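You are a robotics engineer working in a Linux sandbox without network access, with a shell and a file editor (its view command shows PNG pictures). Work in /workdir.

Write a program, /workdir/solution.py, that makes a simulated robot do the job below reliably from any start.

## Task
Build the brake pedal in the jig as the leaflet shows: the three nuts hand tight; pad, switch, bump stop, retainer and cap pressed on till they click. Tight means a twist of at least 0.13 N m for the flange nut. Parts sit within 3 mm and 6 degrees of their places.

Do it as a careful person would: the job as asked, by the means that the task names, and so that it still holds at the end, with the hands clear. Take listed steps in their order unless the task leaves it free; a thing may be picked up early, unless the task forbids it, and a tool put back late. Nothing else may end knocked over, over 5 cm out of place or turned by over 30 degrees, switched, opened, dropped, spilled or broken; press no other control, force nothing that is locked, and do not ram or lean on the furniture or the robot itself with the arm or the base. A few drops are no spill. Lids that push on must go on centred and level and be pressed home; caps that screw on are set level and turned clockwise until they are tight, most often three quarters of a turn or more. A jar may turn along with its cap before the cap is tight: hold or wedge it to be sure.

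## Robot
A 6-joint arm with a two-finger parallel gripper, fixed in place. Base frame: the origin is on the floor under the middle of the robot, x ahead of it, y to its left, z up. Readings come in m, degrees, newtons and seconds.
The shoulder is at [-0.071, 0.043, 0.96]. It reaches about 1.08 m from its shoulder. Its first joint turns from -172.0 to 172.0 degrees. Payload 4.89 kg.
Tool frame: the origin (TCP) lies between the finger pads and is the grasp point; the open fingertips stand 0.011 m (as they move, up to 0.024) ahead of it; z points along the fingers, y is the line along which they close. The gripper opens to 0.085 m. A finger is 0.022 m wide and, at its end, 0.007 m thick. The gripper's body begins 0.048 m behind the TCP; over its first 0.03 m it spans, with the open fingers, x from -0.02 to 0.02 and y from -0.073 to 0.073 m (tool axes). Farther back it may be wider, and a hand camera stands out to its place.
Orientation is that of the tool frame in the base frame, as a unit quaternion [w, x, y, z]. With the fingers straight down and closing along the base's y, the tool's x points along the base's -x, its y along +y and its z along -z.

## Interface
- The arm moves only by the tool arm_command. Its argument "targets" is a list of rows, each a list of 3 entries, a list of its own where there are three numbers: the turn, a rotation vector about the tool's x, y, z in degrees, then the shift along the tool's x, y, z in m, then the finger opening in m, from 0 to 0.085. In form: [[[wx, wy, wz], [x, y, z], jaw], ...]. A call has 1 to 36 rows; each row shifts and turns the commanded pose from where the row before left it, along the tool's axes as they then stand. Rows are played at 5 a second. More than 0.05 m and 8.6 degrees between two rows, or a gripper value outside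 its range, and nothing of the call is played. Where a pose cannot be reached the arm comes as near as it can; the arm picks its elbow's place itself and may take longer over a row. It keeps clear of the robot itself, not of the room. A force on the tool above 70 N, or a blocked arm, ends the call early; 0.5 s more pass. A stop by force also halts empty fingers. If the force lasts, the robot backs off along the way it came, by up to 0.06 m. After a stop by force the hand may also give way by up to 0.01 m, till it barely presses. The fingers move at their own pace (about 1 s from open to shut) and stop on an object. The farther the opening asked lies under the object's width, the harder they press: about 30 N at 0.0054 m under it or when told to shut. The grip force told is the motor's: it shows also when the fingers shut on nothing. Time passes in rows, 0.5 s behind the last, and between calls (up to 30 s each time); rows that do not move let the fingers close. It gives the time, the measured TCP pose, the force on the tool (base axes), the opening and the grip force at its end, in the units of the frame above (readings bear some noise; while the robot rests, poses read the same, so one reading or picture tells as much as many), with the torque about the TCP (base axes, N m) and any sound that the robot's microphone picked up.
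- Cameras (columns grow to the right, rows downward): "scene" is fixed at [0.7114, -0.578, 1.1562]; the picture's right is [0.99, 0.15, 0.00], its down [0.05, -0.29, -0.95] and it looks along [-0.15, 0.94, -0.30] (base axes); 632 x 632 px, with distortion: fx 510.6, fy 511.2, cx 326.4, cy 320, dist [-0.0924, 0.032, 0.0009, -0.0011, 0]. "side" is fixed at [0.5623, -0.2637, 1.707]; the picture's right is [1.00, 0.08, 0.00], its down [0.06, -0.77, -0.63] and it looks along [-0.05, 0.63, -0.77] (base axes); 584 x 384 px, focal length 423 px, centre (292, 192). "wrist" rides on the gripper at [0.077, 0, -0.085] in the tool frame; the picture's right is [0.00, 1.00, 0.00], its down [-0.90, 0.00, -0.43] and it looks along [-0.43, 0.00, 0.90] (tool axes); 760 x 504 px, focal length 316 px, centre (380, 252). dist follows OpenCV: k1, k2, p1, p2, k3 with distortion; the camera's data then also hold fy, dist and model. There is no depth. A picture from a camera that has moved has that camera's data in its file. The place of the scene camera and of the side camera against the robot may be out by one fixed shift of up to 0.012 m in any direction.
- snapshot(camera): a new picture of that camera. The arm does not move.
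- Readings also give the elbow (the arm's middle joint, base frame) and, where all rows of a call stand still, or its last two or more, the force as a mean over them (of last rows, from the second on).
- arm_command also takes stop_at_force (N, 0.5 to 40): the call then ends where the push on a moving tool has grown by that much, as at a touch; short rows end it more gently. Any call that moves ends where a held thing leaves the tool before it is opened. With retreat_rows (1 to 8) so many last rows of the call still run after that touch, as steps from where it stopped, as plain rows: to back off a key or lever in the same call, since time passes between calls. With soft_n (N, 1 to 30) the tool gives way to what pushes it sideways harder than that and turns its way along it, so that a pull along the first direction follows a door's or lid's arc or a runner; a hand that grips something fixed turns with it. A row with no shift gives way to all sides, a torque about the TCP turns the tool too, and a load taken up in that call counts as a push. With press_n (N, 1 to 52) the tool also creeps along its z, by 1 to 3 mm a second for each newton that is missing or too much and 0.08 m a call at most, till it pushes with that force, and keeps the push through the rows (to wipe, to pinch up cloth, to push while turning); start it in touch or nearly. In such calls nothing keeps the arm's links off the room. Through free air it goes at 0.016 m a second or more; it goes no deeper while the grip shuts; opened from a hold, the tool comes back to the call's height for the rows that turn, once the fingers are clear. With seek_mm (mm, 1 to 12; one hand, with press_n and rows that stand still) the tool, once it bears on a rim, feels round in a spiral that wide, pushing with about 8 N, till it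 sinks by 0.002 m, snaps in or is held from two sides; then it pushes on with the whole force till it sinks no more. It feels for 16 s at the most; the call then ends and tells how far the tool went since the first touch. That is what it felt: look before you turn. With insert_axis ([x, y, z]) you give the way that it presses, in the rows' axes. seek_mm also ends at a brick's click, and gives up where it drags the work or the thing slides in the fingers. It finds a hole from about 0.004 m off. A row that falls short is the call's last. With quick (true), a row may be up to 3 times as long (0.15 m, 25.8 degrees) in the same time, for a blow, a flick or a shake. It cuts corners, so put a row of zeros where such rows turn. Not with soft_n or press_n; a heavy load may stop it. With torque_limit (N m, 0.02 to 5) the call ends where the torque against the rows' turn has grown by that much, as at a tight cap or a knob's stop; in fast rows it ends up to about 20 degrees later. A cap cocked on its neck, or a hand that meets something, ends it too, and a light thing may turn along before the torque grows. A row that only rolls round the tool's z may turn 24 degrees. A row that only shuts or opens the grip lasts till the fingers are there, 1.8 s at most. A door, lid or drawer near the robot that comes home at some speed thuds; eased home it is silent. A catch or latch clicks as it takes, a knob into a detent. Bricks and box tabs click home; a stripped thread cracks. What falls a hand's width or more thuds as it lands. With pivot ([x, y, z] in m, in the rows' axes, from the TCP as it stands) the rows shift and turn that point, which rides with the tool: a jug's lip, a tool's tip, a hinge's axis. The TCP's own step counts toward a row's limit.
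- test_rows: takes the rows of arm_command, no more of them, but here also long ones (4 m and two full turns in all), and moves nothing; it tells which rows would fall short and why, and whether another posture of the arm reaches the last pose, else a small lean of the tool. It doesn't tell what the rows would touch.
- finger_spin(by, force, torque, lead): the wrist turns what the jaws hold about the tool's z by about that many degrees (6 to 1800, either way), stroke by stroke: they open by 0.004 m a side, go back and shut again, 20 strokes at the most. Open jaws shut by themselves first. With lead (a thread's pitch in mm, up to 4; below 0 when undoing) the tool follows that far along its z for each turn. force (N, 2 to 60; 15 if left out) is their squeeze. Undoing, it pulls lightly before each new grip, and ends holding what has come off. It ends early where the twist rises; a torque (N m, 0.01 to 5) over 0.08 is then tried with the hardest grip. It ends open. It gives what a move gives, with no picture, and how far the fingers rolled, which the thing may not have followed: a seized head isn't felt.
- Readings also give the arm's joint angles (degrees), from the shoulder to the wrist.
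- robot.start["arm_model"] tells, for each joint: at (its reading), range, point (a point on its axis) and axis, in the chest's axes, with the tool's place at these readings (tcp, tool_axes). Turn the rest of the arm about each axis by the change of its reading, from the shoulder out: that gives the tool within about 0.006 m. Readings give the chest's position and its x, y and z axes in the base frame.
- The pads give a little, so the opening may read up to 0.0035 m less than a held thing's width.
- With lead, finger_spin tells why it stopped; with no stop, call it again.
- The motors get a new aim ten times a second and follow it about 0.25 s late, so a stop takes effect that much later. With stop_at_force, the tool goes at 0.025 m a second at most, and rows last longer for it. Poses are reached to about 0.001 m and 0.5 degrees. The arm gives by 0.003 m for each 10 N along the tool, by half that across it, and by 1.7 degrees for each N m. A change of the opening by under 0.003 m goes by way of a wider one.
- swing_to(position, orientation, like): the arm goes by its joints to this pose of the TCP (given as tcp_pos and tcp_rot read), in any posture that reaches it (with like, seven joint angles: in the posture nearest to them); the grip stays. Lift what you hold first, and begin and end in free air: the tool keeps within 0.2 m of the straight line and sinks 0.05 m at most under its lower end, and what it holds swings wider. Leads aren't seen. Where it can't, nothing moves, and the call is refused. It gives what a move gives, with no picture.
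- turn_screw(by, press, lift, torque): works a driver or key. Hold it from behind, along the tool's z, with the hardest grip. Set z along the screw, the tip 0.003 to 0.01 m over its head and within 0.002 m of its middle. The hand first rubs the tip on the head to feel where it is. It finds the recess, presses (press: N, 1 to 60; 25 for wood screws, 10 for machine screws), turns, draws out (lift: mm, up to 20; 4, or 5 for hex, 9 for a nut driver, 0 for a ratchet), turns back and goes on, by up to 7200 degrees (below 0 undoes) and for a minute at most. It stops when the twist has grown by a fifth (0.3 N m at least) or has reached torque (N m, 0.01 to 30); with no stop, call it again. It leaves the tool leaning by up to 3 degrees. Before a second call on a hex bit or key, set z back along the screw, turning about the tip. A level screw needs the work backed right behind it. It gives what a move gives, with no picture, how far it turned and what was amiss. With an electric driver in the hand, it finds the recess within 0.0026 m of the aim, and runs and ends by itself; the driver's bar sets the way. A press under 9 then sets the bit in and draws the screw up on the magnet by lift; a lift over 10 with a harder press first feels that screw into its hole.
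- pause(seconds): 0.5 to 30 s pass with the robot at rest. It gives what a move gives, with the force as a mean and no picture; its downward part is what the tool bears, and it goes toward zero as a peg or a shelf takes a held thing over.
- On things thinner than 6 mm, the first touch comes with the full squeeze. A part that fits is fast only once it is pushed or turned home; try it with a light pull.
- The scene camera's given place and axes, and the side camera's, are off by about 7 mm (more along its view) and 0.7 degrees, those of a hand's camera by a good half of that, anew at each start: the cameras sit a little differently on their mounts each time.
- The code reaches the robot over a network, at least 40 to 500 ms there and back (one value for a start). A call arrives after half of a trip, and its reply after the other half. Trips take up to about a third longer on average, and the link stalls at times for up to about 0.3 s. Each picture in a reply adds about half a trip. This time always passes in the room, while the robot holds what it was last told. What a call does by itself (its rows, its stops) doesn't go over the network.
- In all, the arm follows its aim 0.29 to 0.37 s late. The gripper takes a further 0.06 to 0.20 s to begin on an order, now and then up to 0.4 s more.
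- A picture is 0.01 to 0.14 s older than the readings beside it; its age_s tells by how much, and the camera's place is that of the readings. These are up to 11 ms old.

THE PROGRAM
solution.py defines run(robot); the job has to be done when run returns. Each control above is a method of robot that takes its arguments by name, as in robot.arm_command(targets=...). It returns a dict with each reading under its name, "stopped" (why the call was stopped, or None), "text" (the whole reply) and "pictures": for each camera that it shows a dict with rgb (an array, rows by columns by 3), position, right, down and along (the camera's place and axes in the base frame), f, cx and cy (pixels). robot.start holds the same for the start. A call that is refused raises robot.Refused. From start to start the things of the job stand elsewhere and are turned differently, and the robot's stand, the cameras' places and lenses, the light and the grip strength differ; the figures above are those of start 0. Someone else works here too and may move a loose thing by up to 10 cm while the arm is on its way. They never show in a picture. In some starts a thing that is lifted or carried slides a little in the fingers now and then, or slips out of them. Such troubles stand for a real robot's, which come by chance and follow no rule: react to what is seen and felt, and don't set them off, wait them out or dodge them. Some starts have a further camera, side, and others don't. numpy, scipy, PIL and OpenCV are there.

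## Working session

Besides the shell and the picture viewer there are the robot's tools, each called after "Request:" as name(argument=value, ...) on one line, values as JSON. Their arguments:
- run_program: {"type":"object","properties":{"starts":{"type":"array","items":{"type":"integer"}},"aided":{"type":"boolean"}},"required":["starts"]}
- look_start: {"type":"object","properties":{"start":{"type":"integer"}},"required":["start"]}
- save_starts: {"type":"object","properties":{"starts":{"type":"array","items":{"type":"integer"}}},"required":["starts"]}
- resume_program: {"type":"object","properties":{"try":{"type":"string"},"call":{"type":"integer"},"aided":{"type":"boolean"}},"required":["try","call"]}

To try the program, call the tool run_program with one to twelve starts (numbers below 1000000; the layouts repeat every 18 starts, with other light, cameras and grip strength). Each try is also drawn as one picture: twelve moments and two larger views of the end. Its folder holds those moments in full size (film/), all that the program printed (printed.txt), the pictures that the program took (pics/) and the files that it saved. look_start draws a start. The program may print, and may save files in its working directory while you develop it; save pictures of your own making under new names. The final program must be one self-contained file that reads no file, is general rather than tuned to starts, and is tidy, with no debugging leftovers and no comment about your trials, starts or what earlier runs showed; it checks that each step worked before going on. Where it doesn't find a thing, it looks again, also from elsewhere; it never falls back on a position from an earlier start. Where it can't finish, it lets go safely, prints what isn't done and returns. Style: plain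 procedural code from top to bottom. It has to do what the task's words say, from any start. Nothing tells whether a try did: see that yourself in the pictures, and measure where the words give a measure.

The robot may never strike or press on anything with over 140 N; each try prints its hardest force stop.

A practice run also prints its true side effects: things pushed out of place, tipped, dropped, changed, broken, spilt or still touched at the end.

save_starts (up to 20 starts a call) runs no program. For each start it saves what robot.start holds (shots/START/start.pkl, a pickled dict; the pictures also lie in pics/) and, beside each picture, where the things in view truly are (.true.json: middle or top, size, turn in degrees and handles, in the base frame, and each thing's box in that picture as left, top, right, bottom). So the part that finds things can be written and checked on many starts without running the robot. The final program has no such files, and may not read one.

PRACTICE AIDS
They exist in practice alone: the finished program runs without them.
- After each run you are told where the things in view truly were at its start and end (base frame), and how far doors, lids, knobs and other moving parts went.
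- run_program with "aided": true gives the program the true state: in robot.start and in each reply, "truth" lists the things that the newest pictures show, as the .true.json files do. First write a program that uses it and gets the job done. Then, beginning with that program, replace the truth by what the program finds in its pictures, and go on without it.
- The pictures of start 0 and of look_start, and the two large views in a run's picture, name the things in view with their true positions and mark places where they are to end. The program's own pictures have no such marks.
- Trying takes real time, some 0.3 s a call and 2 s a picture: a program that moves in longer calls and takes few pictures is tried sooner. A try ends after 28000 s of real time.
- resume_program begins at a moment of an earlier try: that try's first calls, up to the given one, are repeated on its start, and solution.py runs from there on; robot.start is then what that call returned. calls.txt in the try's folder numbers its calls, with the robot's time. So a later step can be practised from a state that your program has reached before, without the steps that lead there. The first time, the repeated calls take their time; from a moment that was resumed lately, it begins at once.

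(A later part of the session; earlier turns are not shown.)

```bash
cd /workdir/dev; cat p05_find.py p06_parts.py p07_room.py
```

```text
# ---------------------------------------------------------------- finding the jig

BENCH = 740.0    # about where the bench top is; the views of the jig tell it exactly
LEVEL = (20, 20, 0.01, 0.01, 0.01, 10)    # how a thing that stands on the bench may be off


def blobs(mask, smallest, largest=np.inf):
    """The pixels of each patch of a mask, largest patch first."""
    _, labels, stats, _ = cv2.connectedComponentsWithStats(mask.astype(np.uint8))
    order = [k for k in 1 + np.argsort(-stats[1:, 4]) if smallest <= stats[k, 4] <= largest]
    return [np.argwhere(labels == k)[:, ::-1] for k in order]


def jig_in(view):
    """The jig's pose in a view from high up, found by its blue posts, and how well it fits."""
    red, green, blue = np.moveaxis(view.rgb.astype(float), 2, 0)
    patches = blobs(0.75 * blue > np.maximum(red, green) + 5, 25, 2500)
    places = [ground(view, pixels.mean(0), BENCH + 37) for pixels in patches]
    best, best_score = None, 0.0
    for x, y, _ in [place for place in places if np.hypot(*place[:2]) < 1050][:6]:
        frame = scan(view, JIG, pose(x - 137, y, BENCH), 36, range(0, 360, 5), about=(137, 0, 0))
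        frame = fit([view], JIG, frame, (20, 20, 10, 0.01, 0.01, 10))
        score, count = agreement([view], JIG, frame)
        if count > 200 and score > best_score:
            best, best_score = frame, score
    return best, best_score


def find_jig(rig):
    """Looks round from high up till the jig shows, then from right above it."""
    first = np.degrees(to_polar(rig.tool)[1])
    for radius in (600, 480, 700):
        for bearing in sorted(np.clip(first + np.array([0, -35, 35, -70, 70, -105, 105]), -120, 140),
                              key=lambda angle: abs(angle - first)):
            move(rig, from_polar([radius, np.radians(bearing), 1200, 0, 0, bearing]))
            jig, score = jig_in(look(rig))
            if score > 0.25:
                move(rig, looking_at(apply(jig, [115, 60, 0]), yaw_of(jig) + 90, 520))
                view = look(rig)
                jig, score = jig_in(view)
                if score > 0.35:
                    return jig, view
    raise Trouble("the jig was not found")


def calibrate(rig):
    """Views the jig from several sides and feels its height, to learn its pose and how the camera sits on the hand."""
    views, targets, start = [], [], rig.jig

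    def solve(height, doubt):
        def misfit(unknowns):
            errors = [(unknowns - np.eye(10)[2] * (height - start[2, 3])) / [20, 20, doubt, 5, 5, 5, 5, 0.7, 0.7, 0.7]]
            rig.jig, rig.mount = start @ pose(*unknowns[:4]), CAMERA @ twist(unknowns[4:])
            for each, (model_points, found) in zip(views, targets):
                each.camera = each.tool @ rig.mount
                errors.append((project(each, apply(rig.jig, model_points)) - found).ravel())
            return np.concatenate(errors)
        misfit(optimize.least_squares(misfit, np.zeros(10)).x)

    stations = [(60, 90, 260, (0, 0)), (150, 0, 215, (0, -20)), (170, -90, 225, (22, 0)), (50, 180, 215, (0, 20)),
                (30, 90, 195, (0, 0))]
    for x, yaw, distance, lean in stations:
        move(rig, looking_at(apply(rig.jig, [x, 0, 15]), yaw_of(rig.jig) + yaw, distance, rig.jig[:2, :2] @ lean))
        view = look(rig)
        seen = scan(view, JIG, rig.jig, 16, (-2, -1, 0, 1, 2))
        seen = fit([view], JIG, seen, (10, 10, 10, 2, 2, 2), blurs=(3.5, 2.5, 1.5, 1.0, 0.7, 0.7))
        if agreement([view], JIG, seen)[0] > 0.3:
            points, pixels, _ = seen_edges(view, JIG, seen)
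            views.append(view)
            targets.append((apply(inv(seen), points[::8]), pixels[::8]))
            solve(start[2, 3], 20)
    if len(views) < 4:
        raise Trouble("the jig was not seen well enough")
    solve(feel_bench(rig), 0.01)
    return views


# ---------------------------------------------------------------- finding the parts

def kind(solids, count, size, colour, period=0, middle=(0, 0), tips=()):
    """size: the least and greatest length of its footprint; period: the turn that repeats it (0 if it is round);
    tips: the turns about its x and y by which it can come to lie otherwise than upright."""
    points = np.vstack([apply(solid.at, solid.edges[:, :3]) for solid in solids])
    height = points[:, 2].max()
    middle = np.array([*middle, height / 2])
    rests = []
    for tip in [(0, 0), *tips]:
        lying = twist([0, 0, 0, *tip, 0]) @ pose(*-middle)
        lying = pose(z=-apply(lying, points)[:, 2].min()) @ lying
        rests.append((lying, 360 if 0 < tilt_of(lying) < 179 else period))
    spread = np.linalg.norm((points - middle)[:, :2], axis=1)
    return SimpleNamespace(solids=solids, count=count, size=size, colour=np.array(colour, float), period=period,
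                           middle=middle, points=points, height=height, rests=rests, span=spread.max(),
                           bulk=1.3 * np.median(spread))


SIDE, OVER, FRONT, BACK = (0, 90), (0, 180), (90, 0), (-90, 0)

# Colours are given against the bench's: the log of brightness, of red over green and of blue over green.
KINDS = {
    "housing": kind(HOUSING, 1, (130, 420), (-1.05, 0, 0.06), 360, (25, 8)),
    "cover": kind(COVER, 1, (130, 420), (-0.95, 0, 0.06), 360, (25, 20)),
    "arm": kind(ARM, 1, (70, 420), (-0.5, 0.03, -0.03), 360, (131, -18),
                tips=((-20, 4), (-90, 3), (89, -12), (-136, 20))),
    "rack": kind(RACK, 1, (40, 200), (0.15, 0, 0.02), 180),
    "rod": kind(ROD, 1, (60, 200), (-0.2, 0, 0.03), 360, (0, 45), tips=((-5, 90),)),
    "pad": kind(PAD, 1, (50, 200), (-1.4, 0, 0), 360, tips=(FRONT, BACK, SIDE, (0, -90), OVER)),
    "switch": kind(SWITCH, 1, (20, 100), (0, 0, 0.04), 360, tips=(SIDE, (0, -90), FRONT, (-62, 0), OVER)),
    "spring": kind(SPRING, 1, (14, 120), (-0.15, 0, 0.03), 360, tips=((84, 32),)),
    "spacer": kind(SPACER, 2, (10, 110), (-0.45, 0.15, -0.36), tips=(SIDE,)),
    "bump stop": kind(BUMP_STOP, 1, (10, 90), (-0.8, 1.0, -0.07), tips=(SIDE, OVER)),
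    "retainer": kind(RETAINER, 1, (10, 90), (-0.27, 0.17, -1.0), tips=(SIDE, OVER)),
    "sleeve": kind(SLEEVE, 1, (10, 90), (-0.8, -0.55, 0), tips=(SIDE,)),
    "cap": kind(CAP, 1, (10, 90), (-0.6, -0.78, -0.5), tips=(SIDE, OVER)),
    "lower bush": kind(LOWER_BUSH, 1, (14, 80), (0, 0, -0.05), tips=((0, 113), OVER)),
    "upper bush": kind(UPPER_BUSH, 1, (14, 80), (0.28, 0, 0), tips=((0, 67), OVER)),
    "nut": kind(NUT, 3, (12, 80), (-0.18, 0, 0.04), 60, tips=((0, 104), OVER)),
    "washer": kind(WASHER, 2, (14, 80), (0, 0, 0.03), tips=(SIDE,)),
}
CELL = 2.0    # of the map of the bench, which lies in the jig's frame
MAP_CELLS = np.meshgrid(np.arange(-500, 800, CELL), np.arange(-260, 340, CELL))


def tone(colours, bench):
    """Colours against the bench's, as in KINDS."""
    logs = np.log((colours + 4.0) / (bench + 4.0))
    return np.stack([logs.mean(-1), logs[..., 0] - logs[..., 1], logs[..., 2] - logs[..., 1]], -1)


def not_bench(view):
    """The part of a picture that does not look like bare bench."""
    tones = tone(cv2.GaussianBlur(view.rgb, (0, 0), 1).astype(np.float32), view.bench.astype(np.float32))
    busy = (view.strength > 4 * view.grain) | (tones[..., 0] < -0.6) | (np.abs(tones[..., 1:]).max(2) > 0.16)
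    busy = cv2.morphologyEx(busy.astype(np.uint8), cv2.MORPH_CLOSE, np.ones((7, 7), np.uint8))
    _, labels, stats, _ = cv2.connectedComponentsWithStats(1 - busy, connectivity=4)
    return (busy | (stats[:, 4] < 1200)[labels]).astype(np.uint8)


def poll(views, grid, masks, marks):
    """For each point of a grid: in how many views it shows outside their masks, and in how many of these it is marked."""
    seen, votes = np.zeros(grid.shape[:2]), np.zeros(grid.shape[:2])
    for view, mask, marked in zip(views, masks, marks):
        pixels = project(view, grid)
        rays = grid - view.camera[:3, 3]
        shows = np.hypot(rays[..., 0], rays[..., 1]) < -1.25 * rays[..., 2]
        shows &= sample(cv2.dilate(mask, np.ones((7, 7), np.uint8)), pixels) == 0
        shows[shows] = np.concatenate([in_sight(view, points) for points in np.array_split(grid[shows], 20)])
        seen += shows
        votes += shows * sample(marked, pixels)
    return seen, votes


def footprints(rig, views, known):
    """Where something stands on the bench in most of the views: a list of point sets. Known things are left out."""
    x, y = MAP_CELLS
    grid = apply(rig.jig, np.dstack([x, y, np.full_like(x, 3)]))
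    seen, votes = poll(views, grid, [silhouette(view, known) for view in views], map(not_bench, views))
    busy = (seen > 1) & (votes > 0.6 * seen)
    bench = np.zeros(x.shape, np.uint8)
    for cells in blobs(cv2.erode(((seen > 1) & (votes == 0)).astype(np.uint8), np.ones((3, 3), np.uint8)), 1500):
        if np.abs(x[0, cells[:, 0]] - 115).min() < 560:
            bench[cells[:, 1], cells[:, 0]] = 1
    if bench.any():
        cv2.fillConvexPoly(bench, cv2.convexHull(cv2.findNonZero(bench)), 1)
    standing = cv2.morphologyEx(bench * busy, cv2.MORPH_OPEN, np.ones((3, 3), np.uint8))
    return [grid[cells[:, 1], cells[:, 0]] for cells in blobs(standing, 14)]


def views_of(views, points, most=4):
    """Those views that show most of the points, and the steepest of these first."""
    def worth(view):
        ray = points.mean(0) - view.camera[:3, 3]
        return in_sight(view, points).mean() ** 3 * -ray[2] / (ray @ ray)
    worths = np.array([worth(view) for view in views])
    return [views[k] for k in np.argsort(-worths)[:most] if worths[k] > 0.15 * worths.max()]


def colour_of(views, name, frame, others):
    """The tone of the picture inside a part's outline, where nothing stands before it."""
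    tones = [np.zeros((0, 3))]
    for view in views:
        pixels = np.argwhere(cv2.erode(silhouette(view, [(KINDS[name].solids, frame)]), np.ones((2, 2), np.uint8)))
        rows, columns = pixels[::len(pixels) // 150 + 1].T
        points = ground(view, np.c_[columns, rows], middle_of(name, frame)[2])
        shows = in_sight(view, points) & ~hidden(points, view.camera[:3, 3], others)
        tones.append(tone(view.rgb[rows[shows], columns[shows]], view.bench))
    tones = np.vstack(tones)
    return np.median(tones, 0) if len(tones) else np.full(3, 9.0)


def colour_match(name, colour):
    wanted = KINDS[name].colour
    off = (colour - wanted) / (np.array([0.35, 0.1, 0.1]) + 0.4 * np.abs(wanted))
    return np.exp(-0.125 * off @ off)


def likeness(views, name, frame, others):
    """How well a part at this pose explains the views, by its edges and its colour (0 to 1)."""
    solids = KINDS[name].solids
    score, shown = agreement(views, solids, frame, others)
    share = shown / max(sum(len(seen_edges(view, solids, frame)[0]) for view in views), 1)
    return score * min(1, 1.6 * share) * colour_match(name, colour_of(views, name, frame, others))


def middle_of(name, frame):
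    return apply(frame, KINDS[name].middle)


def match(views, name, rest, centre, radius, others):
    """The pose near the centre at which a part of this kind, lying so, fits the views best, and how well."""
    sort, (lying, period) = KINDS[name], rest
    turn = np.clip(250 / sort.span, 4, 15)
    best, best_score = None, -1.0
    for view in views[:2]:
        frame = scan(view, sort.solids, pose(*centre) @ lying, radius, np.arange(0, period or 1, turn), about=sort.middle)
        if period:
            frame = scan(view, sort.solids, frame, 3 + radius / 10, np.arange(-3, 4) * turn / 4, about=sort.middle)
        frame = fit(views, sort.solids, frame, LEVEL, others, about=pose(*middle_of(name, frame)))
        score = likeness(views, name, frame, others)
        if score > best_score:
            best, best_score = frame, score
        if not 0.2 < score < 0.55:
            break
    return best, best_score


def named(rig, name):
    return next(part for part in rig.parts if part.name == name)


def things(rig, but=None):
    """All that is known to stand on the bench or in the jig, as pairs of (solids, pose)."""
    known = [(KINDS[part.name].solids, part.frame) for part in rig.parts if part is not but and part.frame is not None]
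    return [(JIG, rig.jig), (LEAFLET, rig.leaflet), *known]


def identify(rig, views, parts):
    """Gives those of the parts a pose that the views show standing on the bench."""
    known = things(rig)
    offers = []
    for points in footprints(rig, views, known):
        (x, y), radius = cv2.minEnclosingCircle(points[:, :2].astype(np.float32))
        points = points[::len(points) // 60 + 1] + [0, 0, 3]
        best = views_of(views, points)
        colour = np.median(np.vstack([tone(sample(view.rgb, project(view, points)[None])[0], view.bench)
                                      for view in best]), 0)
        for name in {part.name for part in parts}:
            smallest, largest = KINDS[name].size
            if len(best) > 1 and smallest <= 2 * radius <= largest and colour_match(name, colour) > 0.5:
                reach = {"rack": 45, "spring": radius, "arm": max(40, 160 - radius)}.get(name, max(10, 0.6 * radius))
                offers.append((*match(best, name, KINDS[name].rests[0], (x, y, rig.jig[2, 3]), reach, known), name))
    taken = []
    for frame, score, name in sorted(offers, key=lambda offer: (offer[2] != "rack", -offer[1])):
        waiting = [part for part in parts if part.name == name and part.frame is None]
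        outline = cv2.convexHull(apply(frame, KINDS[name].points)[:, :2].astype(np.float32))
        centre = middle_of(name, frame)[:2]
        free = all(cv2.pointPolygonTest(other, centre, False) < 0 and np.hypot(*centre - at) > 12 for other, at in taken)
        if score > 0.3 and waiting and free:
            waiting[0].frame = frame
            taken.append((outline if name not in ("arm", "spring") else outline[:1], centre))


# ---------------------------------------------------------------- room for the hand

MARGINS = (0.5, 1.5, 3, 5, 8)
MAP_SIZE = 900
CLEAR_HEIGHT = 128    # above the bench: higher than the finished pedal
BENCH_FRONT = -215    # in the jig's frame, as is the back of the bench with its boxes


def keep_out(x0, x1, y0, y1, top):
    """A space that the hand is to stay out of, as a solid for the height maps."""
    outline = rectangle(x0, x1, y0, y1)
    return SimpleNamespace(at=np.eye(4), profile=None, outline=outline, edges=np.c_[outline, np.full(4, top)])


BACK_OF_BENCH = [keep_out(-600, 900, 345, 700, 160), keep_out(-600, 900, 470, 700, 900)]
LEAFLET_ROOM = [keep_out(-212, 212, y, 175, min(1.74 * y + 16, 266)) for y in range(-3, 150, 6)]


def hand_points(jaw):
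    """Points all over the hand, in the tool's frame."""
    points = []
    for k, block in enumerate(hand_blocks(jaw)):
        spacing = 3 if k < 4 else 6 if k < 15 else 9
        x, y, z = (np.linspace(low, high, int((high - low) / spacing) + 2) for low, high in block.reshape(3, 2))
        grid = np.stack(np.meshgrid(x, y, z[::-1][::2 if k < 15 else 3]), -1).reshape(-1, 3)
        outside = (grid[:, 2] == z[-1]) | np.isin(grid[:, 0], x[[0, -1]]) | np.isin(grid[:, 1], y[[0, -1]])
        points.append(grid[outside] + [0, 0, 0 if k < 2 else 1])
    return np.vstack(points)


def height_map(standing, corner, floor):
    """How high the things stand, in cells of 1 mm from the corner on."""
    shapes = []
    for solids, frame in standing:
        for solid in solids:
            placed = frame @ solid.at
            points = apply(placed, solid.edges[:, :3])
            if placed[2, 2] < 0.999:
                shapes.append((points[:, 2].max(), cv2.convexHull(points[:, :2].astype(np.float32))[:, 0]))
            elif solid.profile is None:
                shapes.append((points[:, 2].max(), solid.outline @ placed[:2, :2].T + placed[:2, 3]))
            else:
                shapes += [(placed[2, 3] + z, circle(*placed[:2, 3], radius)) for radius, z in solid.profile]
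    top = np.full((MAP_SIZE, MAP_SIZE), floor, np.float32)
    for z, outline in sorted(shapes, key=lambda shape: shape[0]):
        cv2.fillPoly(top, [np.round((outline - corner) * 16).astype(np.int32)], float(z), shift=4)
    return top


def surroundings(rig, centre, part, with_part=False):
    """Height maps round the centre, one for each margin by which things other than the part are widened."""
    corner = centre[:2] - MAP_SIZE / 2
    standing = [thing for thing in things(rig, part) if thing[0] is not LEAFLET]
    top = height_map(standing + [(BACK_OF_BENCH, rig.jig), (LEAFLET_ROOM, rig.leaflet)], corner, rig.jig[2, 3])
    own = height_map([(KINDS[part.name].solids, part.frame)] if with_part else [], corner, 0)
    discs = [cv2.getStructuringElement(cv2.MORPH_ELLIPSE, (2 * int(margin) + 1,) * 2) for margin in MARGINS]
    return SimpleNamespace(corner=corner, tops=[np.maximum(cv2.dilate(top, disc), own) for disc in discs])


def clearance(room, tool, hand):
    """The widest margin with which the hand (as points) and the wrist can come straight down to this pose."""
    joints = arm_posture(tool)[3]
    wrist = [joints + offset for offset in np.c_[np.vstack([circle(0, 0, 60, 8), [(0, 0)]]), np.full(9, -65)]]
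    points = np.vstack([apply(tool, hand), *wrist])
    columns, rows = np.clip(np.round(points[:, :2] - room.corner), 0, MAP_SIZE - 1).astype(int).T
    return max([0] + [margin for margin, top in zip(MARGINS, room.tops) if (points[:, 2] > top[rows, columns]).all()])


def moving_points(rig):
    """The hand and what it carries, in the tool's frame."""
    points = hand_points(rig.width)[::5]
    return np.vstack([points, apply(rig.held, KINDS[rig.carried.name].points[::3])]) if rig.carried else points


def raised(rig, tool, points):
    """The tool pose, lifted till the points that ride with it are above all that stands on the bench."""
    return pose(z=max(0, rig.jig[2, 3] + CLEAR_HEIGHT - apply(tool, points)[:, 2].min())) @ tool


def travel(rig, goal):
    """Goes up, across and down to the goal, keeping within reach and away from the leaflet."""
    points = moving_points(rig)
    start, end = raised(rig, rig.tool, points), raised(rig, goal, points)

    def free(tool):
        x, y, z = apply(inv(rig.leaflet) @ tool, points).T
        return arm_posture(tool)[2] < 808 and not ((np.abs(x) < 230) & (z < 280) & (y > z / 1.74 - 20)).any()

    def drawn_in(tool):
        polar = to_polar(tool)
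        return from_polar([min(polar[0], 600), *polar[1:]])

    if gap(rig.tool, goal) < 6 and turn_between(rig.tool, goal) < 6:
        stops = []
    elif all(free(tool) for tool in path(start, end)):
        stops = [start, end]
    else:
        stops = [start, drawn_in(start), drawn_in(end), end]
    move(rig, *stops, goal, step=35.0 if rig.carried else 48.0)
```

```bash
cd /workdir/dev; cat p08_handle.py
```

```text
# ---------------------------------------------------------------- taking hold of a part

ALL_ROUND = range(0, 180, 10)
STEEP, ANY_LEAN = (0, 10, -10), range(-48, 49, 6)
LEANS = {"housing": ANY_LEAN, "washer": [0], "nut": [0], "rod": [10]}    # for fitting a part, if not STEEP

# Ways to hold each kind, best first: x, y, height of the fingertips, width, and the lines along which they may close.
GRIPS = {
    "housing": [(25, 64.65, 30, 6.7, [90]), (*PIVOT, 62.5, 9.6, range(10, 90, 10)),
                (*LEFT_STUD, 50, 9.6, (150, 160, 170, 180)), (*RIGHT_STUD, 50, 9.6, (0, 10, 20, 30))],
    "washer": [(0, 0, -1.8, 25.8, ALL_ROUND)],
    "lower bush": [(0, 0, 6, 18, ALL_ROUND)],
    "bump stop": [(0, 0, 10, 15.9, ALL_ROUND)],
    "switch": [(0, 0, 10, 20, [0])],
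    "arm": [(115.8, 0.55, 4, 24, [90.5])],
    "upper bush": [(0, 0, 11, 26, ALL_ROUND)],
    "rod": [(0, 0, 1.5, 19.6, (150, 165, 180, 195)), (0, 42, 1.5, 8, [0])],
    "sleeve": [(0, 0, 2.5, 17.9, ALL_ROUND)],
    "retainer": [(0, 0, 2, 17.9, ALL_ROUND)],
    "spacer": [(0, 0, 38, 16.8, ALL_ROUND)],
    "spring": [(0, 0, 2.5, 23, [158]), (0, 0, 3.5, 23, ALL_ROUND)],
    "cover": [(24, 39.25, 7, 12, [90])],
    "nut": [(0, 0, 3, 16.7, (0, 60, 120))],
    "pad": [(0, 0.4, 22, 68, [0]), (0, 0.4, 28, 16.5, [90])],
    "cap": [(0, 0, 2, 16, ALL_ROUND)],
}
# Where to hold the long parts when they stand on edge, and how thick they are there.
WAISTS = {"rod": ((0, 38, 4.9), 8), "spring": ((0, 0, 6.9), 14), "arm": ((115.8, 0.55, 12.9), 8.2)}


def make_grip(tool, width, cost, slack=(-4.5, 2), shut=0.0, rest=np.eye(4)):
    """tool: its pose in the part's frame; slack: how far from the width the opening may read;
    shut: the opening asked for; rest: how the part is turned when it is put aside."""
    return SimpleNamespace(tool=tool, width=width, cost=cost, slack=slack, shut=shut, rest=rest)


def hand_at(point, heading, lean, flip, along, depth, width):
    """The tool pose that leans back towards the heading and has the point between its pads, so far from their middle
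    and their tips. A flip of 180 puts the camera on the low side."""
    return (pose(*point, heading) @ twist([0, 0, 0, 0, lean, 0]) @ pose(yaw=flip) @ DOWN
            @ pose(along, 0, depth - tip_reach(width)))


def plain_grips(name, leans):
    """Grips for an upright part. A leaning hand holds it near the low corner of its pads."""
    for rank, (x, y, z, width, lines) in enumerate(GRIPS[name]):
        for line, lean, flip in product(lines, leans, (0, 180)):
            sine = np.sin(np.radians(lean))
            along = 11 * sine / (0.15 + abs(sine))
            point = (x, y, z + (11 - abs(along)) * abs(sine))
            tool = hand_at(point, line - 90, lean, flip, -along if flip else along, 0, width)
            yield make_grip(tool, width, 4 * rank + 0.3 * abs(lean))


def slanted_grips(part):
    """Grips for a part that lies aslant: with the hand as slanted as the part, or closing level on its edges."""
    for grip in plain_grips(part.name, STEEP):
        yield grip
        tool = part.frame @ grip.tool
        axis = np.cross([0, 0, 1], tool[:3, 1])
        turn = np.degrees(np.arcsin(tool[2, 1])) * axis / np.linalg.norm(axis)
        level = turned_about(apply(tool, [0, 0, tip_reach(grip.width) - 9]), turn) @ tool
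        for rise in (0, 1, 2, 3, 4.5):
            yield make_grip(inv(part.frame) @ pose(z=rise) @ level, grip.width, grip.cost + 3 + rise)


def pinches(part):
    """Grips for a washer with no room under it: the fingertips are too round for its edge, but their corners hold it
    if they close gently."""
    ways = [(40, 0, 0), (36, 180, 2)] if tilt_of(part.frame) > 5 else [(47, 0, 0), (40, 0, 7), (36, 180, 9)]
    for heading, (lean, flip, cost) in product(range(0, 360, 10), ways):
        if abs((part.frame @ pose(yaw=heading))[2, 1]) < 0.05:
            tool = hand_at((0, 0, 2.2), heading, lean, flip, -10.4 if flip else 10.4, 2, 25.8)
            yield make_grip(tool, 25.8, cost, shut=23.2)


def righting_grips(part):
    """Grips for a part that has tipped over. The hand leans towards its top and ends leaning the other way, which
    gives it up to a quarter turn; where there is no room for that, it only moves the part."""
    sort, tilt = KINDS[part.name], tilt_of(part.frame)
    point = apply(part.frame, [0, 0, sort.height * (0.3 if tilt > 135 else 0.7)])
    if tilt > 135:
        headings = yaw_of(part.frame) + 90 + np.arange(0, 360, 180 if sort.period == 360 else 30)
    else:
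        headings = [np.degrees(np.arctan2(part.frame[1, 2], part.frame[0, 2]))]
    ways = [(54, 0, 92), (38, 180, 92)] + [(lean, flip, 0) for lean in (0, -20, 20, -40) for flip in (0, 180)]
    for heading in headings:
        across = apply(pose(yaw=heading), [0, 1, 0])
        width = np.ptp(apply(part.frame, sort.points) @ across)
        for lean, flip, turn in ways:
            rest = twist([0, 0, 0, *(-min(turn, tilt) * across)]) @ part.frame
            for along, depth in product(range(-8, 9, 2), (3.5, 6, 9)):
                tool = inv(part.frame) @ hand_at(point, heading, lean, flip, along, depth, width)
                corners = apply(rest @ tool, [(x, 0, tip_reach(width)) for x in (-11, 11)])
                fall = max(0, apply(rest, sort.points)[:, 2].min() - corners[:, 2].min())
                cost = fall - 0.2 * depth + 0.1 * abs(along) + (0 if turn else 25 + 0.1 * abs(lean))
                yield make_grip(tool, width, cost, (-11, 6), rest=rest)


def rolling_grips(part):
    """Grips for a long part that stands on edge. The hand rolls it past the point from which it falls flat."""
    waist, thickness = WAISTS[part.name]
    point, axis = apply(part.frame, waist), part.frame[:3, 2]
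    heading = np.degrees(np.arctan2(axis[1], axis[0])) + 90
    ahead, beyond = apply(pose(yaw=heading), [1, 0, 0]), max(0, tilt_of(part.frame) - 90)
    for roll, flip, depth in product((beyond, 0), (0, 180), (-2, 1, 3, 6)):
        askew = beyond - roll
        width = thickness + 0.3 * askew
        tool = turned_about(point, roll * ahead) @ hand_at(point, heading, 0, flip, 0, depth, width)
        rest = twist([0, 0, 0, *(-(roll + 48) * ahead)]) @ part.frame
        yield make_grip(inv(part.frame) @ tool, width, 0.1 * askew - 0.5 * depth, (-0.7 * width, 6), rest=rest)


def goals_like(name, goal):
    """All poses in which the part is as good as at the goal."""
    return [goal @ pose(yaw=yaw) for yaw in np.arange(0, 360, KINDS[name].period or 7.5)]


def within_reach(rig, tool, hanging):
    """Whether the arm gets to this pose from above, with something hanging so far below the TCP."""
    high = pose(z=max(0, rig.jig[2, 3] + CLEAR_HEIGHT + hanging - tool[2, 3])) @ tool
    return reachable(tool) and reachable(high)


def best_placing(rig, room, grip, goals, drop):
    """Of the part's goals, the one with the most room for the hand that holds it so: its worth, and that goal."""
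    hand = np.vstack([hand_points(grip.width), hand_points(grip.width + 6)])
    best = (0, None)
    for goal in goals:
        tool = pose(z=drop) @ goal @ grip.tool
        if within_reach(rig, tool, grip.tool[2, 3]):
            margin = clearance(room, tool, hand)
            worth = margin and margin + 1 - abs(arm_posture(tool)[1]) / 180
            best = max(best, (worth, goal), key=lambda entry: entry[0])
    return best


def choose_grip(rig, part, grips, goal=None, drop=0):
    """The grip with the most room where the part lies, and at its goal if that is given; None if there is none.
    Grips like those that failed on this part count for less."""
    here = surroundings(rig, part.frame[:3, 3], part, with_part=tilt_of(part.frame) < 5)
    there = None if goal is None else surroundings(rig, goal[:3, 3], part)
    hands, placings = {}, {}
    best, best_worth = None, -np.inf
    for grip in grips:
        tool = part.frame @ grip.tool
        if not within_reach(rig, tool, tool[2, 3] - rig.jig[2, 3]):
            continue
        cost = grip.cost + abs(arm_posture(tool)[1]) / 180
        cost += sum(max(0, 5 - turn_between(tool, failed) / 15) for failed in part.failed)
        for spare in (7,) if grip.shut else (12, 7):
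            if (grip.width, spare) not in hands:
                hands[grip.width, spare] = np.vstack([hand_points(grip.width + more) for more in (3.5, spare)])
            margin = clearance(here, tool, hands[grip.width, spare])
            if margin and there:
                key = (grip.cost, *grip.tool[2].round(2), yaw_of(grip.tool) if KINDS[part.name].period == 360 else 0)
                if key not in placings:
                    placings[key] = best_placing(rig, there, grip, goals_like(part.name, goal), drop)[0]
                margin = min(margin, 2 * placings[key])
            worth = min(margin, 5) + 0.1 * margin + 0.3 * spare - cost
            if margin and worth > best_worth:
                best, best_worth = SimpleNamespace(**vars(grip), opening=grip.width + spare, margin=margin), worth
    return best


def lower_to(rig, tool, force=6.0, pace=3.0):
    """Moves slowly to the pose, stopping at a touch; gives how far above it the tool ended."""
    count = int(np.linalg.norm(tool[:3, 3] - rig.tool[:3, 3]) / pace) + 1
    change = untwist(inv(rig.tool) @ tool)
    rig.stopped = play(rig, [rig.tool @ twist(change * (k + 1) / count) for k in range(count)], stop_at_force=force)
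    return rig.tool[2, 3] - tool[2, 3]


def check_part(rig, part, views):
    """Refines the part's pose from new views; False if it is no longer there."""
    sort, others = KINDS[part.name], things(rig, part)
    may_turn = sort.period or part.name != "washer" and 1 < tilt_of(part.frame) < 179
    frame = scan(views[0], sort.solids, part.frame, 8, (-4, -2, 0, 2, 4) if may_turn else (0,), others, sort.middle)
    frame = fit(views, sort.solids, frame, (*LEVEL[:5], 10 if may_turn else 0), others,
                about=pose(*middle_of(part.name, frame)))
    if likeness(views, part.name, frame, others) < 0.3:
        return False
    part.frame = frame
    return True


def drawn_back(tool, height):
    """The tool pose, raised by this much in the plane of its pads."""
    up = [0, 0, 1] - tool[2, 1] * tool[:3, 1]
    return pose(*height * up / up[2]) @ tool


def grasp(rig, part, grip):
    """Takes the part with this grip after a last look at it; False if it has moved or was missed."""
    tool = part.frame @ grip.tool
    lowest = apply(tool, hand_points(grip.opening))[:, 2].min()
    rise = max(apply(part.frame, KINDS[part.name].points)[:, 2].max() + 18 - lowest, 32)
    rig.jaw = min(grip.opening, OPEN)
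    travel(rig, drawn_back(tool, rise))
    settle(rig, drawn_back(tool, rise), 1.0)
    if not check_part(rig, part, [look(rig)]) or gap(part.frame @ grip.tool, tool) > max(3, grip.margin):
        return False
    tool = part.frame @ grip.tool
    if grip.shut:
        settle(rig, pose(z=8) @ tool, 0.4)
        reached = lower_to(rig, pose(z=-2.5) @ tool, 2.0, 1.0) < 3.5
    else:
        settle(rig, drawn_back(tool, rise), 1.0)
        reached = lower_to(rig, tool) < 2.5 or not rig.stopped
        if reached:
            settle(rig, tool, 0.8)
    if reached:
        set_jaw(rig, grip.shut)
    if not (reached and grip.slack[0] < rig.width - grip.width < grip.slack[1] and rig.reply["grip_force"] > 1.5):
        say('not held', reached, rig.width, rig.reply["grip_force"])
        set_jaw(rig, grip.opening)
        move(rig, drawn_back(rig.tool, rise))
        return False
    off = untwist(inv(rig.tool) @ tool)
    rig.carried, rig.held, rig.grip = part, twist(off * [1, 0, 1, 0, 1, 0]) @ inv(grip.tool), grip
    part.frame = None
    return True


def let_go(rig):
    rig.carried = None
    set_jaw(rig, rig.grip.width + 6)


def lift(rig):
    """Goes up, gently at first, till the hand and its load are above everything."""
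    points = moving_points(rig)
    rise = min(20, raised(rig, rig.tool, points)[2, 3] - rig.tool[2, 3])
    move(rig, pose(z=rise) @ rig.tool if rig.carried else drawn_back(rig.tool, rise), step=10)
    move(rig, raised(rig, rig.tool, points), step=30)


def bench_places(rig, room, hand):
    """Poses for the carried part on the bench, those with the most room round it and well within reach first."""
    sort = KINDS[rig.carried.name]
    lying = pose(*-middle_of(rig.carried.name, rig.grip.rest)) @ rig.grip.rest
    outline = apply(lying, sort.points)
    lowest = min(outline[:, 2].min(), apply(lying @ inv(rig.held), hand)[:, 2].min())
    covered = np.vstack([share * outline[::7] for share in np.arange(0, 1.01, 0.125)])
    free = cv2.distanceTransform((room.tops[0] < rig.jig[2, 3] + 1).astype(np.uint8), cv2.DIST_L2, 5)
    offers = []
    for x, y, yaw in product(range(-280, 500, 20), range(-170, 240, 20), range(0, 360, 30)):
        middle = rig.jig @ pose(x, y, -lowest, yaw)
        columns, rows = np.clip(apply(middle, covered)[:, :2] - room.corner, 0, MAP_SIZE - 1).astype(int).T
        space = min(free[rows, columns].min(), apply(pose(y=y, yaw=yaw), covered)[:, 1].min() - BENCH_FRONT)
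        radius = gap(middle, pose(*SHOULDER))
        if space > 5 and 400 < radius < 820:
            offers.append((min(space, 60) - 0.05 * max(0, radius - 600) - 0.01 * gap(middle, rig.tool), middle @ lying))
    return [place for _, place in sorted(offers, key=lambda offer: -offer[0])]


def bar_places(rig):
    """Free poses for a washer on the bars of the rack, with the fingers on either side of the bar."""
    rack, turn = named(rig, "rack").frame, yaw_of(inv(rig.held))
    places = [rack @ pose(x, y, BAR_TOP, yaw - turn) for y in (0, 8, -8) for x in BARS for yaw in (90, 270, 60, 240)]
    return [place for place in places if all(gap(place, other) > 30 for solids, other in things(rig) if solids is WASHER)]


def put_aside(rig):
    """Puts the carried part down by feel where it can be taken afresh."""
    part = rig.carried
    room, hand = surroundings(rig, apply(rig.jig, [115, 0, 0]), part), hand_points(rig.grip.width + 8)
    for place in (bar_places(rig) if part.name == "washer" else []) + bench_places(rig, room, hand):
        tool = place @ inv(rig.held)
        tools = [pose(z=1.5) @ tool]
        if 50 < tilt_of(place) < 135:    # leave room for the grip that is to right it
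            heading = np.degrees(np.arctan2(place[1, 2], place[0, 2]))
            tools.append(hand_at(middle_of(part.name, place) + [0, 0, 10], heading, 54, 0, 0, 0, rig.grip.width))
        if all(within_reach(rig, each, each[2, 3] - rig.jig[2, 3]) and clearance(room, each, hand) >= 3 for each in tools):
            break
    else:
        raise Trouble(f"there is no room to put the {part.name} down")
    say('aside', rel(rig, place))
    travel(rig, pose(z=25) @ tool)
    settle(rig, pose(z=25) @ tool, 1.0)
    lower_to(rig, pose(z=5) @ tool)
    if not rig.stopped:
        lower_to(rig, pose(z=0 if rig.grip.shut else -6) @ tool, 3.0, 1.0)
    let_go(rig)
    part.seen = middle_of(part.name, place)
    part.frame = place if np.array_equal(rig.grip.rest, np.eye(4)) else None
    lift(rig)
```

```bash
cd /workdir/dev; cat p09_survey.py
```

```text
# ---------------------------------------------------------------- the survey

def feel_bench(rig):
    """The bench's height, from a touch of the shut fingers on the jig's plate."""
    rig.jaw = 0.0
    plate = rig.jig @ pose(205, 15, 12 + tip_reach(0), 90) @ DOWN
    move(rig, pose(z=110) @ plate, pose(z=8) @ plate)
    lower_to(rig, pose(z=-6) @ plate, 4.0)
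    height = rig.tool[2, 3] - tip_reach(0) - 12
    touched = rig.stopped
    rig.jaw = OPEN
    move(rig, pose(z=110) @ plate)
    if not touched:
        raise Trouble("the jig's plate was not felt")
    return height


def find_leaflet(rig, views):
    """The pose of the leaflet that stands behind the jig."""
    frame = scan(views[0], LEAFLET, rig.jig @ pose(115, 230, 0), 160, range(-16, 17, 2))
    frame = scan(views[0], LEAFLET, frame, 20, (-1, 0, 1))
    return fit(views, LEAFLET, frame, LEVEL, blurs=(4, 2.5, 1.5))


def survey(rig):
    """Views of the whole bench, each place from at least two sides. Every other survey is made from other stations."""
    if rig.surveys % 2:
        stations = [(x, 30, 0) for x in (-300, -110, 80, 270, 460, 640)]
        stations += [(x, y, 90) for y, xs in ((170, (600, 330, 0, -290)), (-80, (-290, 0, 300, 570))) for x in xs]
    else:
        stations = [(x, y, 90) for y, xs in ((140, (-200, 150, 500)), (-110, (500, 150, -200))) for x in xs]
        stations += [(x, 30, 180) for x in (-280, -50, 180, 410, 620)]
    rig.surveys += 1
    rig.jaw = OPEN
    views = []
    for x, y, yaw in stations:
        travel(rig, looking_at(apply(rig.jig, [x, y, 0]), yaw_of(rig.jig) + yaw, 335))
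        views.append(look(rig))
    return views


def close_views(rig, point, distance, yaws, slant=0):
    """Views of a point with the hand turned to each yaw and leaned towards the camera's side by the slant, or as
    nearly so as room and reach allow."""
    room, hand = surroundings(rig, point, None), hand_points(OPEN)
    rig.jaw = OPEN
    views = []
    for yaw in yaws:
        tools = (looking_at(point, yaw + turn, distance + more, apply(pose(yaw=yaw + turn), [0, -slant, 0])[:2])
                 for more in range(0, 250, 30) for turn in (0, 15, -15, 30, -30))
        tool = next((tool for tool in tools if within_reach(rig, tool, 25) and clearance(room, pose(z=-10) @ tool, hand) > 5),
                    None)
        if tool is not None:
            travel(rig, tool)
            views.append(look(rig))
    return views or [look(rig)]


def views_round(rig, point, distance, slant=0):
    return close_views(rig, point, distance, np.degrees(to_polar(pose(*point) @ DOWN)[1]) + np.array([-100, 0, 100]), slant)


def lost(rig):
    return [part for part in rig.parts if part.frame is None]


def find_washers(rig):
    """Finds washers in the rack: on a bar, leaning against one or lying between them."""
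    rack = named(rig, "rack")
    if rack.frame is None:
        return
    views = close_views(rig, rack.frame[:3, 3], 200, yaw_of(rig.jig) + np.array([180, 90, 0]))
    if not check_part(rig, rack, views):
        rack.seen, rack.frame = rack.frame[:3, 3], None
        return
    starts = [(pose(x, 0, BAR_TOP), 5) for x in BARS] + [(pose(z=RACK_FLOOR), 13)]
    for tilt in np.outer((-1, 1), (18.5, 20, 22, 24, 26, 29, 32, 35)).ravel():
        sine, cosine = np.sin(np.radians(tilt)), np.cos(np.radians(tilt))
        out = np.sign(tilt) * (4 + ((BAR_TOP - RACK_FLOOR) / abs(sine) - 12.9) * cosine)
        starts += [(twist([x + out, 0, RACK_FLOOR + 12.9 * abs(sine), 0, tilt, 0]), 1.5) for x in BARS]
    others, offers = things(rig), []
    for start, play_room in starts:
        for y in (-12, 0, 12):
            frame = scan(views[0], WASHER, rack.frame @ pose(y=y) @ start, max(8, play_room))
            frame = fit(views, WASHER, frame, LEVEL[:5] + (0,), others)
            if abs((inv(rack.frame) @ frame)[0, 3] - start[0, 3]) < play_room:
                offers.append((agreement(views, WASHER, frame, others)[0], frame))
    for score, frame in sorted(offers, key=lambda offer: -offer[0]):
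        waiting = [part for part in lost(rig) if part.name == "washer"]
        if score > 0.4 and waiting and all(gap(frame, other) > 18 for solids, other in things(rig) if solids is WASHER):
            say('washer', untwist(inv(rack.frame) @ frame), score)
            waiting[0].frame = frame


def flat_tops(rig):
    """The level plates on which a fallen part can lie, lowest first, each as (solid, pose)."""
    plates = [(JIG[0], rig.jig), (JIG[1], rig.jig)]
    for name, solid in (("housing", HOUSING[0]), ("cover", COVER[0]), ("arm", ARM[1]), ("rack", RACK[0])):
        frame = named(rig, name).frame
        if frame is not None and tilt_of(frame) < 3:
            plates.append((solid, frame))
    return sorted(plates, key=lambda plate: plate[1][2, 3] + plate[0].high[2])


def level_at(rig, point):
    """The height of the bench, or of the topmost plate, at a point."""
    level = rig.jig[2, 3]
    for solid, frame in flat_tops(rig):
        if cv2.pointPolygonTest(solid.outline.astype(np.float32), apply(inv(frame), [*point[:2], frame[2, 3]])[:2], False) > 0:
            level = frame[2, 3] + solid.high[2]
    return level


def unexplained(rig, view):
    """The view with only those edges that belong to no known thing."""
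    known, expected = things(rig), np.zeros(view.field.shape, np.float32)
    for solids, frame in known:
        for point, pixel, (x, y) in zip(*seen_edges(view, solids, frame, known)):
            half = np.array([-y, x]) * 2.2 * view.f / np.linalg.norm(point - view.camera[:3, 3])
            cv2.line(expected, *np.round([pixel - half, pixel + half]).astype(int).tolist(), (x * x - y * y, 2 * x * y), 4)
    new = (view.field * expected).sum(2) <= 0.5 * np.hypot(view.field[..., 0], view.field[..., 1])
    return SimpleNamespace(**{**vars(view), "field": view.field * new[..., None], "strength": view.strength * new})


def strange_spots(rig, views, size):
    """The places on the bench and the plates where the views show most edges, within patches of this size."""
    x, y = MAP_CELLS
    heights = np.zeros(x.shape, np.float32)
    for solid, frame in flat_tops(rig):
        corners = apply(inv(rig.jig) @ frame, np.c_[solid.outline, np.full(len(solid.outline), solid.high[2])])
        cv2.fillPoly(heights, [np.round((corners[:, :2] - [x.min(), y.min()]) / CELL).astype(np.int32)], corners[0, 2])
    grid = apply(rig.jig, np.dstack([x, y, heights + 4]))
    standing = [([solid], frame) for solids, frame in things(rig) for solid in solids
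                if apply(frame @ solid.at, solid.edges[:, :3])[:, 2].max() > level_at(rig, apply(frame, solid.centre)) + 1]
    marks = [np.clip(view.strength / (2 * view.grain) - 1, 0, 1).astype(np.float32) for view in views]
    seen, votes = poll(views, grid, [silhouette(view, standing) for view in views], marks)
    density = ndimage.gaussian_filter(votes / np.maximum(seen, 2) * (y > BENCH_FRONT), size / CELL / 2)
    peaks = (density == ndimage.maximum_filter(density, int(size / CELL) + 1)) & (density > 0.01)
    return grid[peaks][np.argsort(-density[peaks])]


def odds_of(name, frame):
    """A weight for a way of lying: a fallen part seldom comes to rest with its middle high up."""
    sort = KINDS[name]
    height = middle_of(name, frame)[2] - apply(frame, sort.points)[:, 2].min()
    return min(1.0, min(middle_of(name, lying)[2] for lying, _ in sort.rests) / height) ** 0.1


def lying_at(rig, name, views, point, radius):
    """The best of the ways in which a part can lie on the ground near this point, and how well it fits."""
    others, offers = things(rig), []
    for level in {level_at(rig, near) for near in [point, *circle(*point[:2], 0.6 * radius, 8)]}:
        for rest in KINDS[name].rests:
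            frame, score = match(views, name, rest, (*point[:2], level), radius, others)
            borne = level == level_at(rig, middle_of(name, frame))
            offers.append((frame, score * odds_of(name, frame) * (1 if borne else 0.75)))
    return max(offers, key=lambda offer: offer[1])


def aslant(rig, name, views, first):
    """The pose near the first that fits best if the part may lean on something, and how well it fits."""
    sort, others, best = KINDS[name], things(rig), (first, 0.0)
    for turn in (20, 15, 8):
        about = pose(*middle_of(name, best[0]))
        moves = [np.zeros(6), np.eye(6)[2] * 5] + [np.r_[0, 0, 3, *tip, 0] for tip in circle(0, 0, turn, 6)]
        for start in [about @ twist(each) @ inv(about) @ best[0] for each in moves]:
            frame = fit(views, sort.solids, start, (10, 10, 10, 15, 15, 15), others, about, (3.5, 2.5, 1.5, 1.0, 0.7))
            sunk = rig.jig[2, 3] - apply(frame, sort.points)[:, 2].min()
            if sunk > 1:
                frame = fit(views, sort.solids, pose(z=sunk) @ frame, LEVEL, others, about, (1.5, 1.0, 0.7))
            score = likeness(views, name, frame, others) * odds_of(name, frame)
            if score > best[1] and frame[2, :3] @ first[2, :3] > 0.6:
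                best = frame, score
    return best


def comb(rig, part, views):
    """Poses at which the views may show the part, lying anyhow: clear ones at once, then the likeliest of the rest."""
    views, bulk, offers = [unexplained(rig, view) for view in views], KINDS[part.name].bulk, []
    spots = strange_spots(rig, views, max(bulk, 14))[:40]
    if part.seen is not None:
        spots = spots[np.argsort(np.arange(len(spots)) + np.hypot(*(spots - part.seen)[:, :2].T) / 12)]
    for spot in spots[:8 * len(views)]:
        best = views_of(views, spot + np.c_[circle(0, 0, bulk, 8), np.zeros(8)], 3)
        if len(best) > 1:
            frame, score = lying_at(rig, part.name, best, spot, 10 + 0.6 * bulk)
            if score > 0.35:
                yield frame
            elif score > 0.12:
                offers.append((frame, score))
    yield from [frame for frame, _ in sorted(offers, key=lambda offer: -offer[1])[:3]]


def examine(rig, part, guess):
    """Looks closely at what may be the part; gives the pose in which it lies there, and how well that fits."""
    centre, span = middle_of(part.name, guess), KINDS[part.name].span
    views = [unexplained(rig, view) for view in views_round(rig, centre, 150 + span, 15)]
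    if len(views) < 2:
        return guess, 0.0
    frame, score = lying_at(rig, part.name, views, centre, 8 + 0.1 * span)
    say('examined', part.name, rel(rig, frame), tilt_of(frame), score)
    if score < 0.7:
        leaning, leaning_score = aslant(rig, part.name, views, frame if score > 0.3 else guess)
        say('  aslant', rel(rig, leaning), tilt_of(leaning), leaning_score)
        differs = np.linalg.norm(leaning[2, :3] - frame[2, :3]) > 0.09 or abs(leaning[2, 3] - frame[2, 3]) > 3
        if leaning_score > score + 0.07:
            return leaning if differs else frame, leaning_score - 0.05
    return frame, score


def look_again(rig, part, goal):
    """Looks for a part that is not where it was: round its last place first, then all over the bench."""
    offers = [(None, 0.0)]
    if part.seen is not None and np.hypot(*(part.seen - middle_of(part.name, goal))[:2]) < 15:
        offers.append(examine(rig, part, pose(z=3) @ goal))
    for search in range(0 if part.seen is not None else 1, 3):
        if part.name == "washer":
            find_washers(rig)
        if part.frame is not None:
            return
        views = survey(rig) if search else views_round(rig, np.r_[part.seen[:2], rig.jig[2, 3]], 260)
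        if search:
            identify(rig, views, [other for other in lost(rig) if other.name not in (part.name, "washer")])
        for guess in islice(comb(rig, part, views), 6):
            if all(frame is None or gap(frame, guess) > 3 for frame, _ in offers):
                offers.append(examine(rig, part, guess))
            if offers[-1][1] > 0.5:
                break
        frame, score = max(offers, key=lambda offer: offer[1])
        if score > 0.4 - 0.05 * search:
            part.frame = frame
            return


def prepare(rig):
    """Finds the jig, the leaflet and the parts."""
    rig.jig, overview = find_jig(rig)
    views = calibrate(rig)
    rig.leaflet = find_leaflet(rig, [overview])
    views += survey(rig)
    rig.leaflet = fit(views, LEAFLET, rig.leaflet, LEVEL, blurs=(4, 2.5, 1.5))
    rig.parts = [SimpleNamespace(name=name, frame=None, seen=None, fitted=False, failed=[], doubts=0)
                 for name in KINDS for _ in range(KINDS[name].count)]
    identify(rig, views, [part for part in rig.parts if part.name != "washer"])
    find_washers(rig)
```

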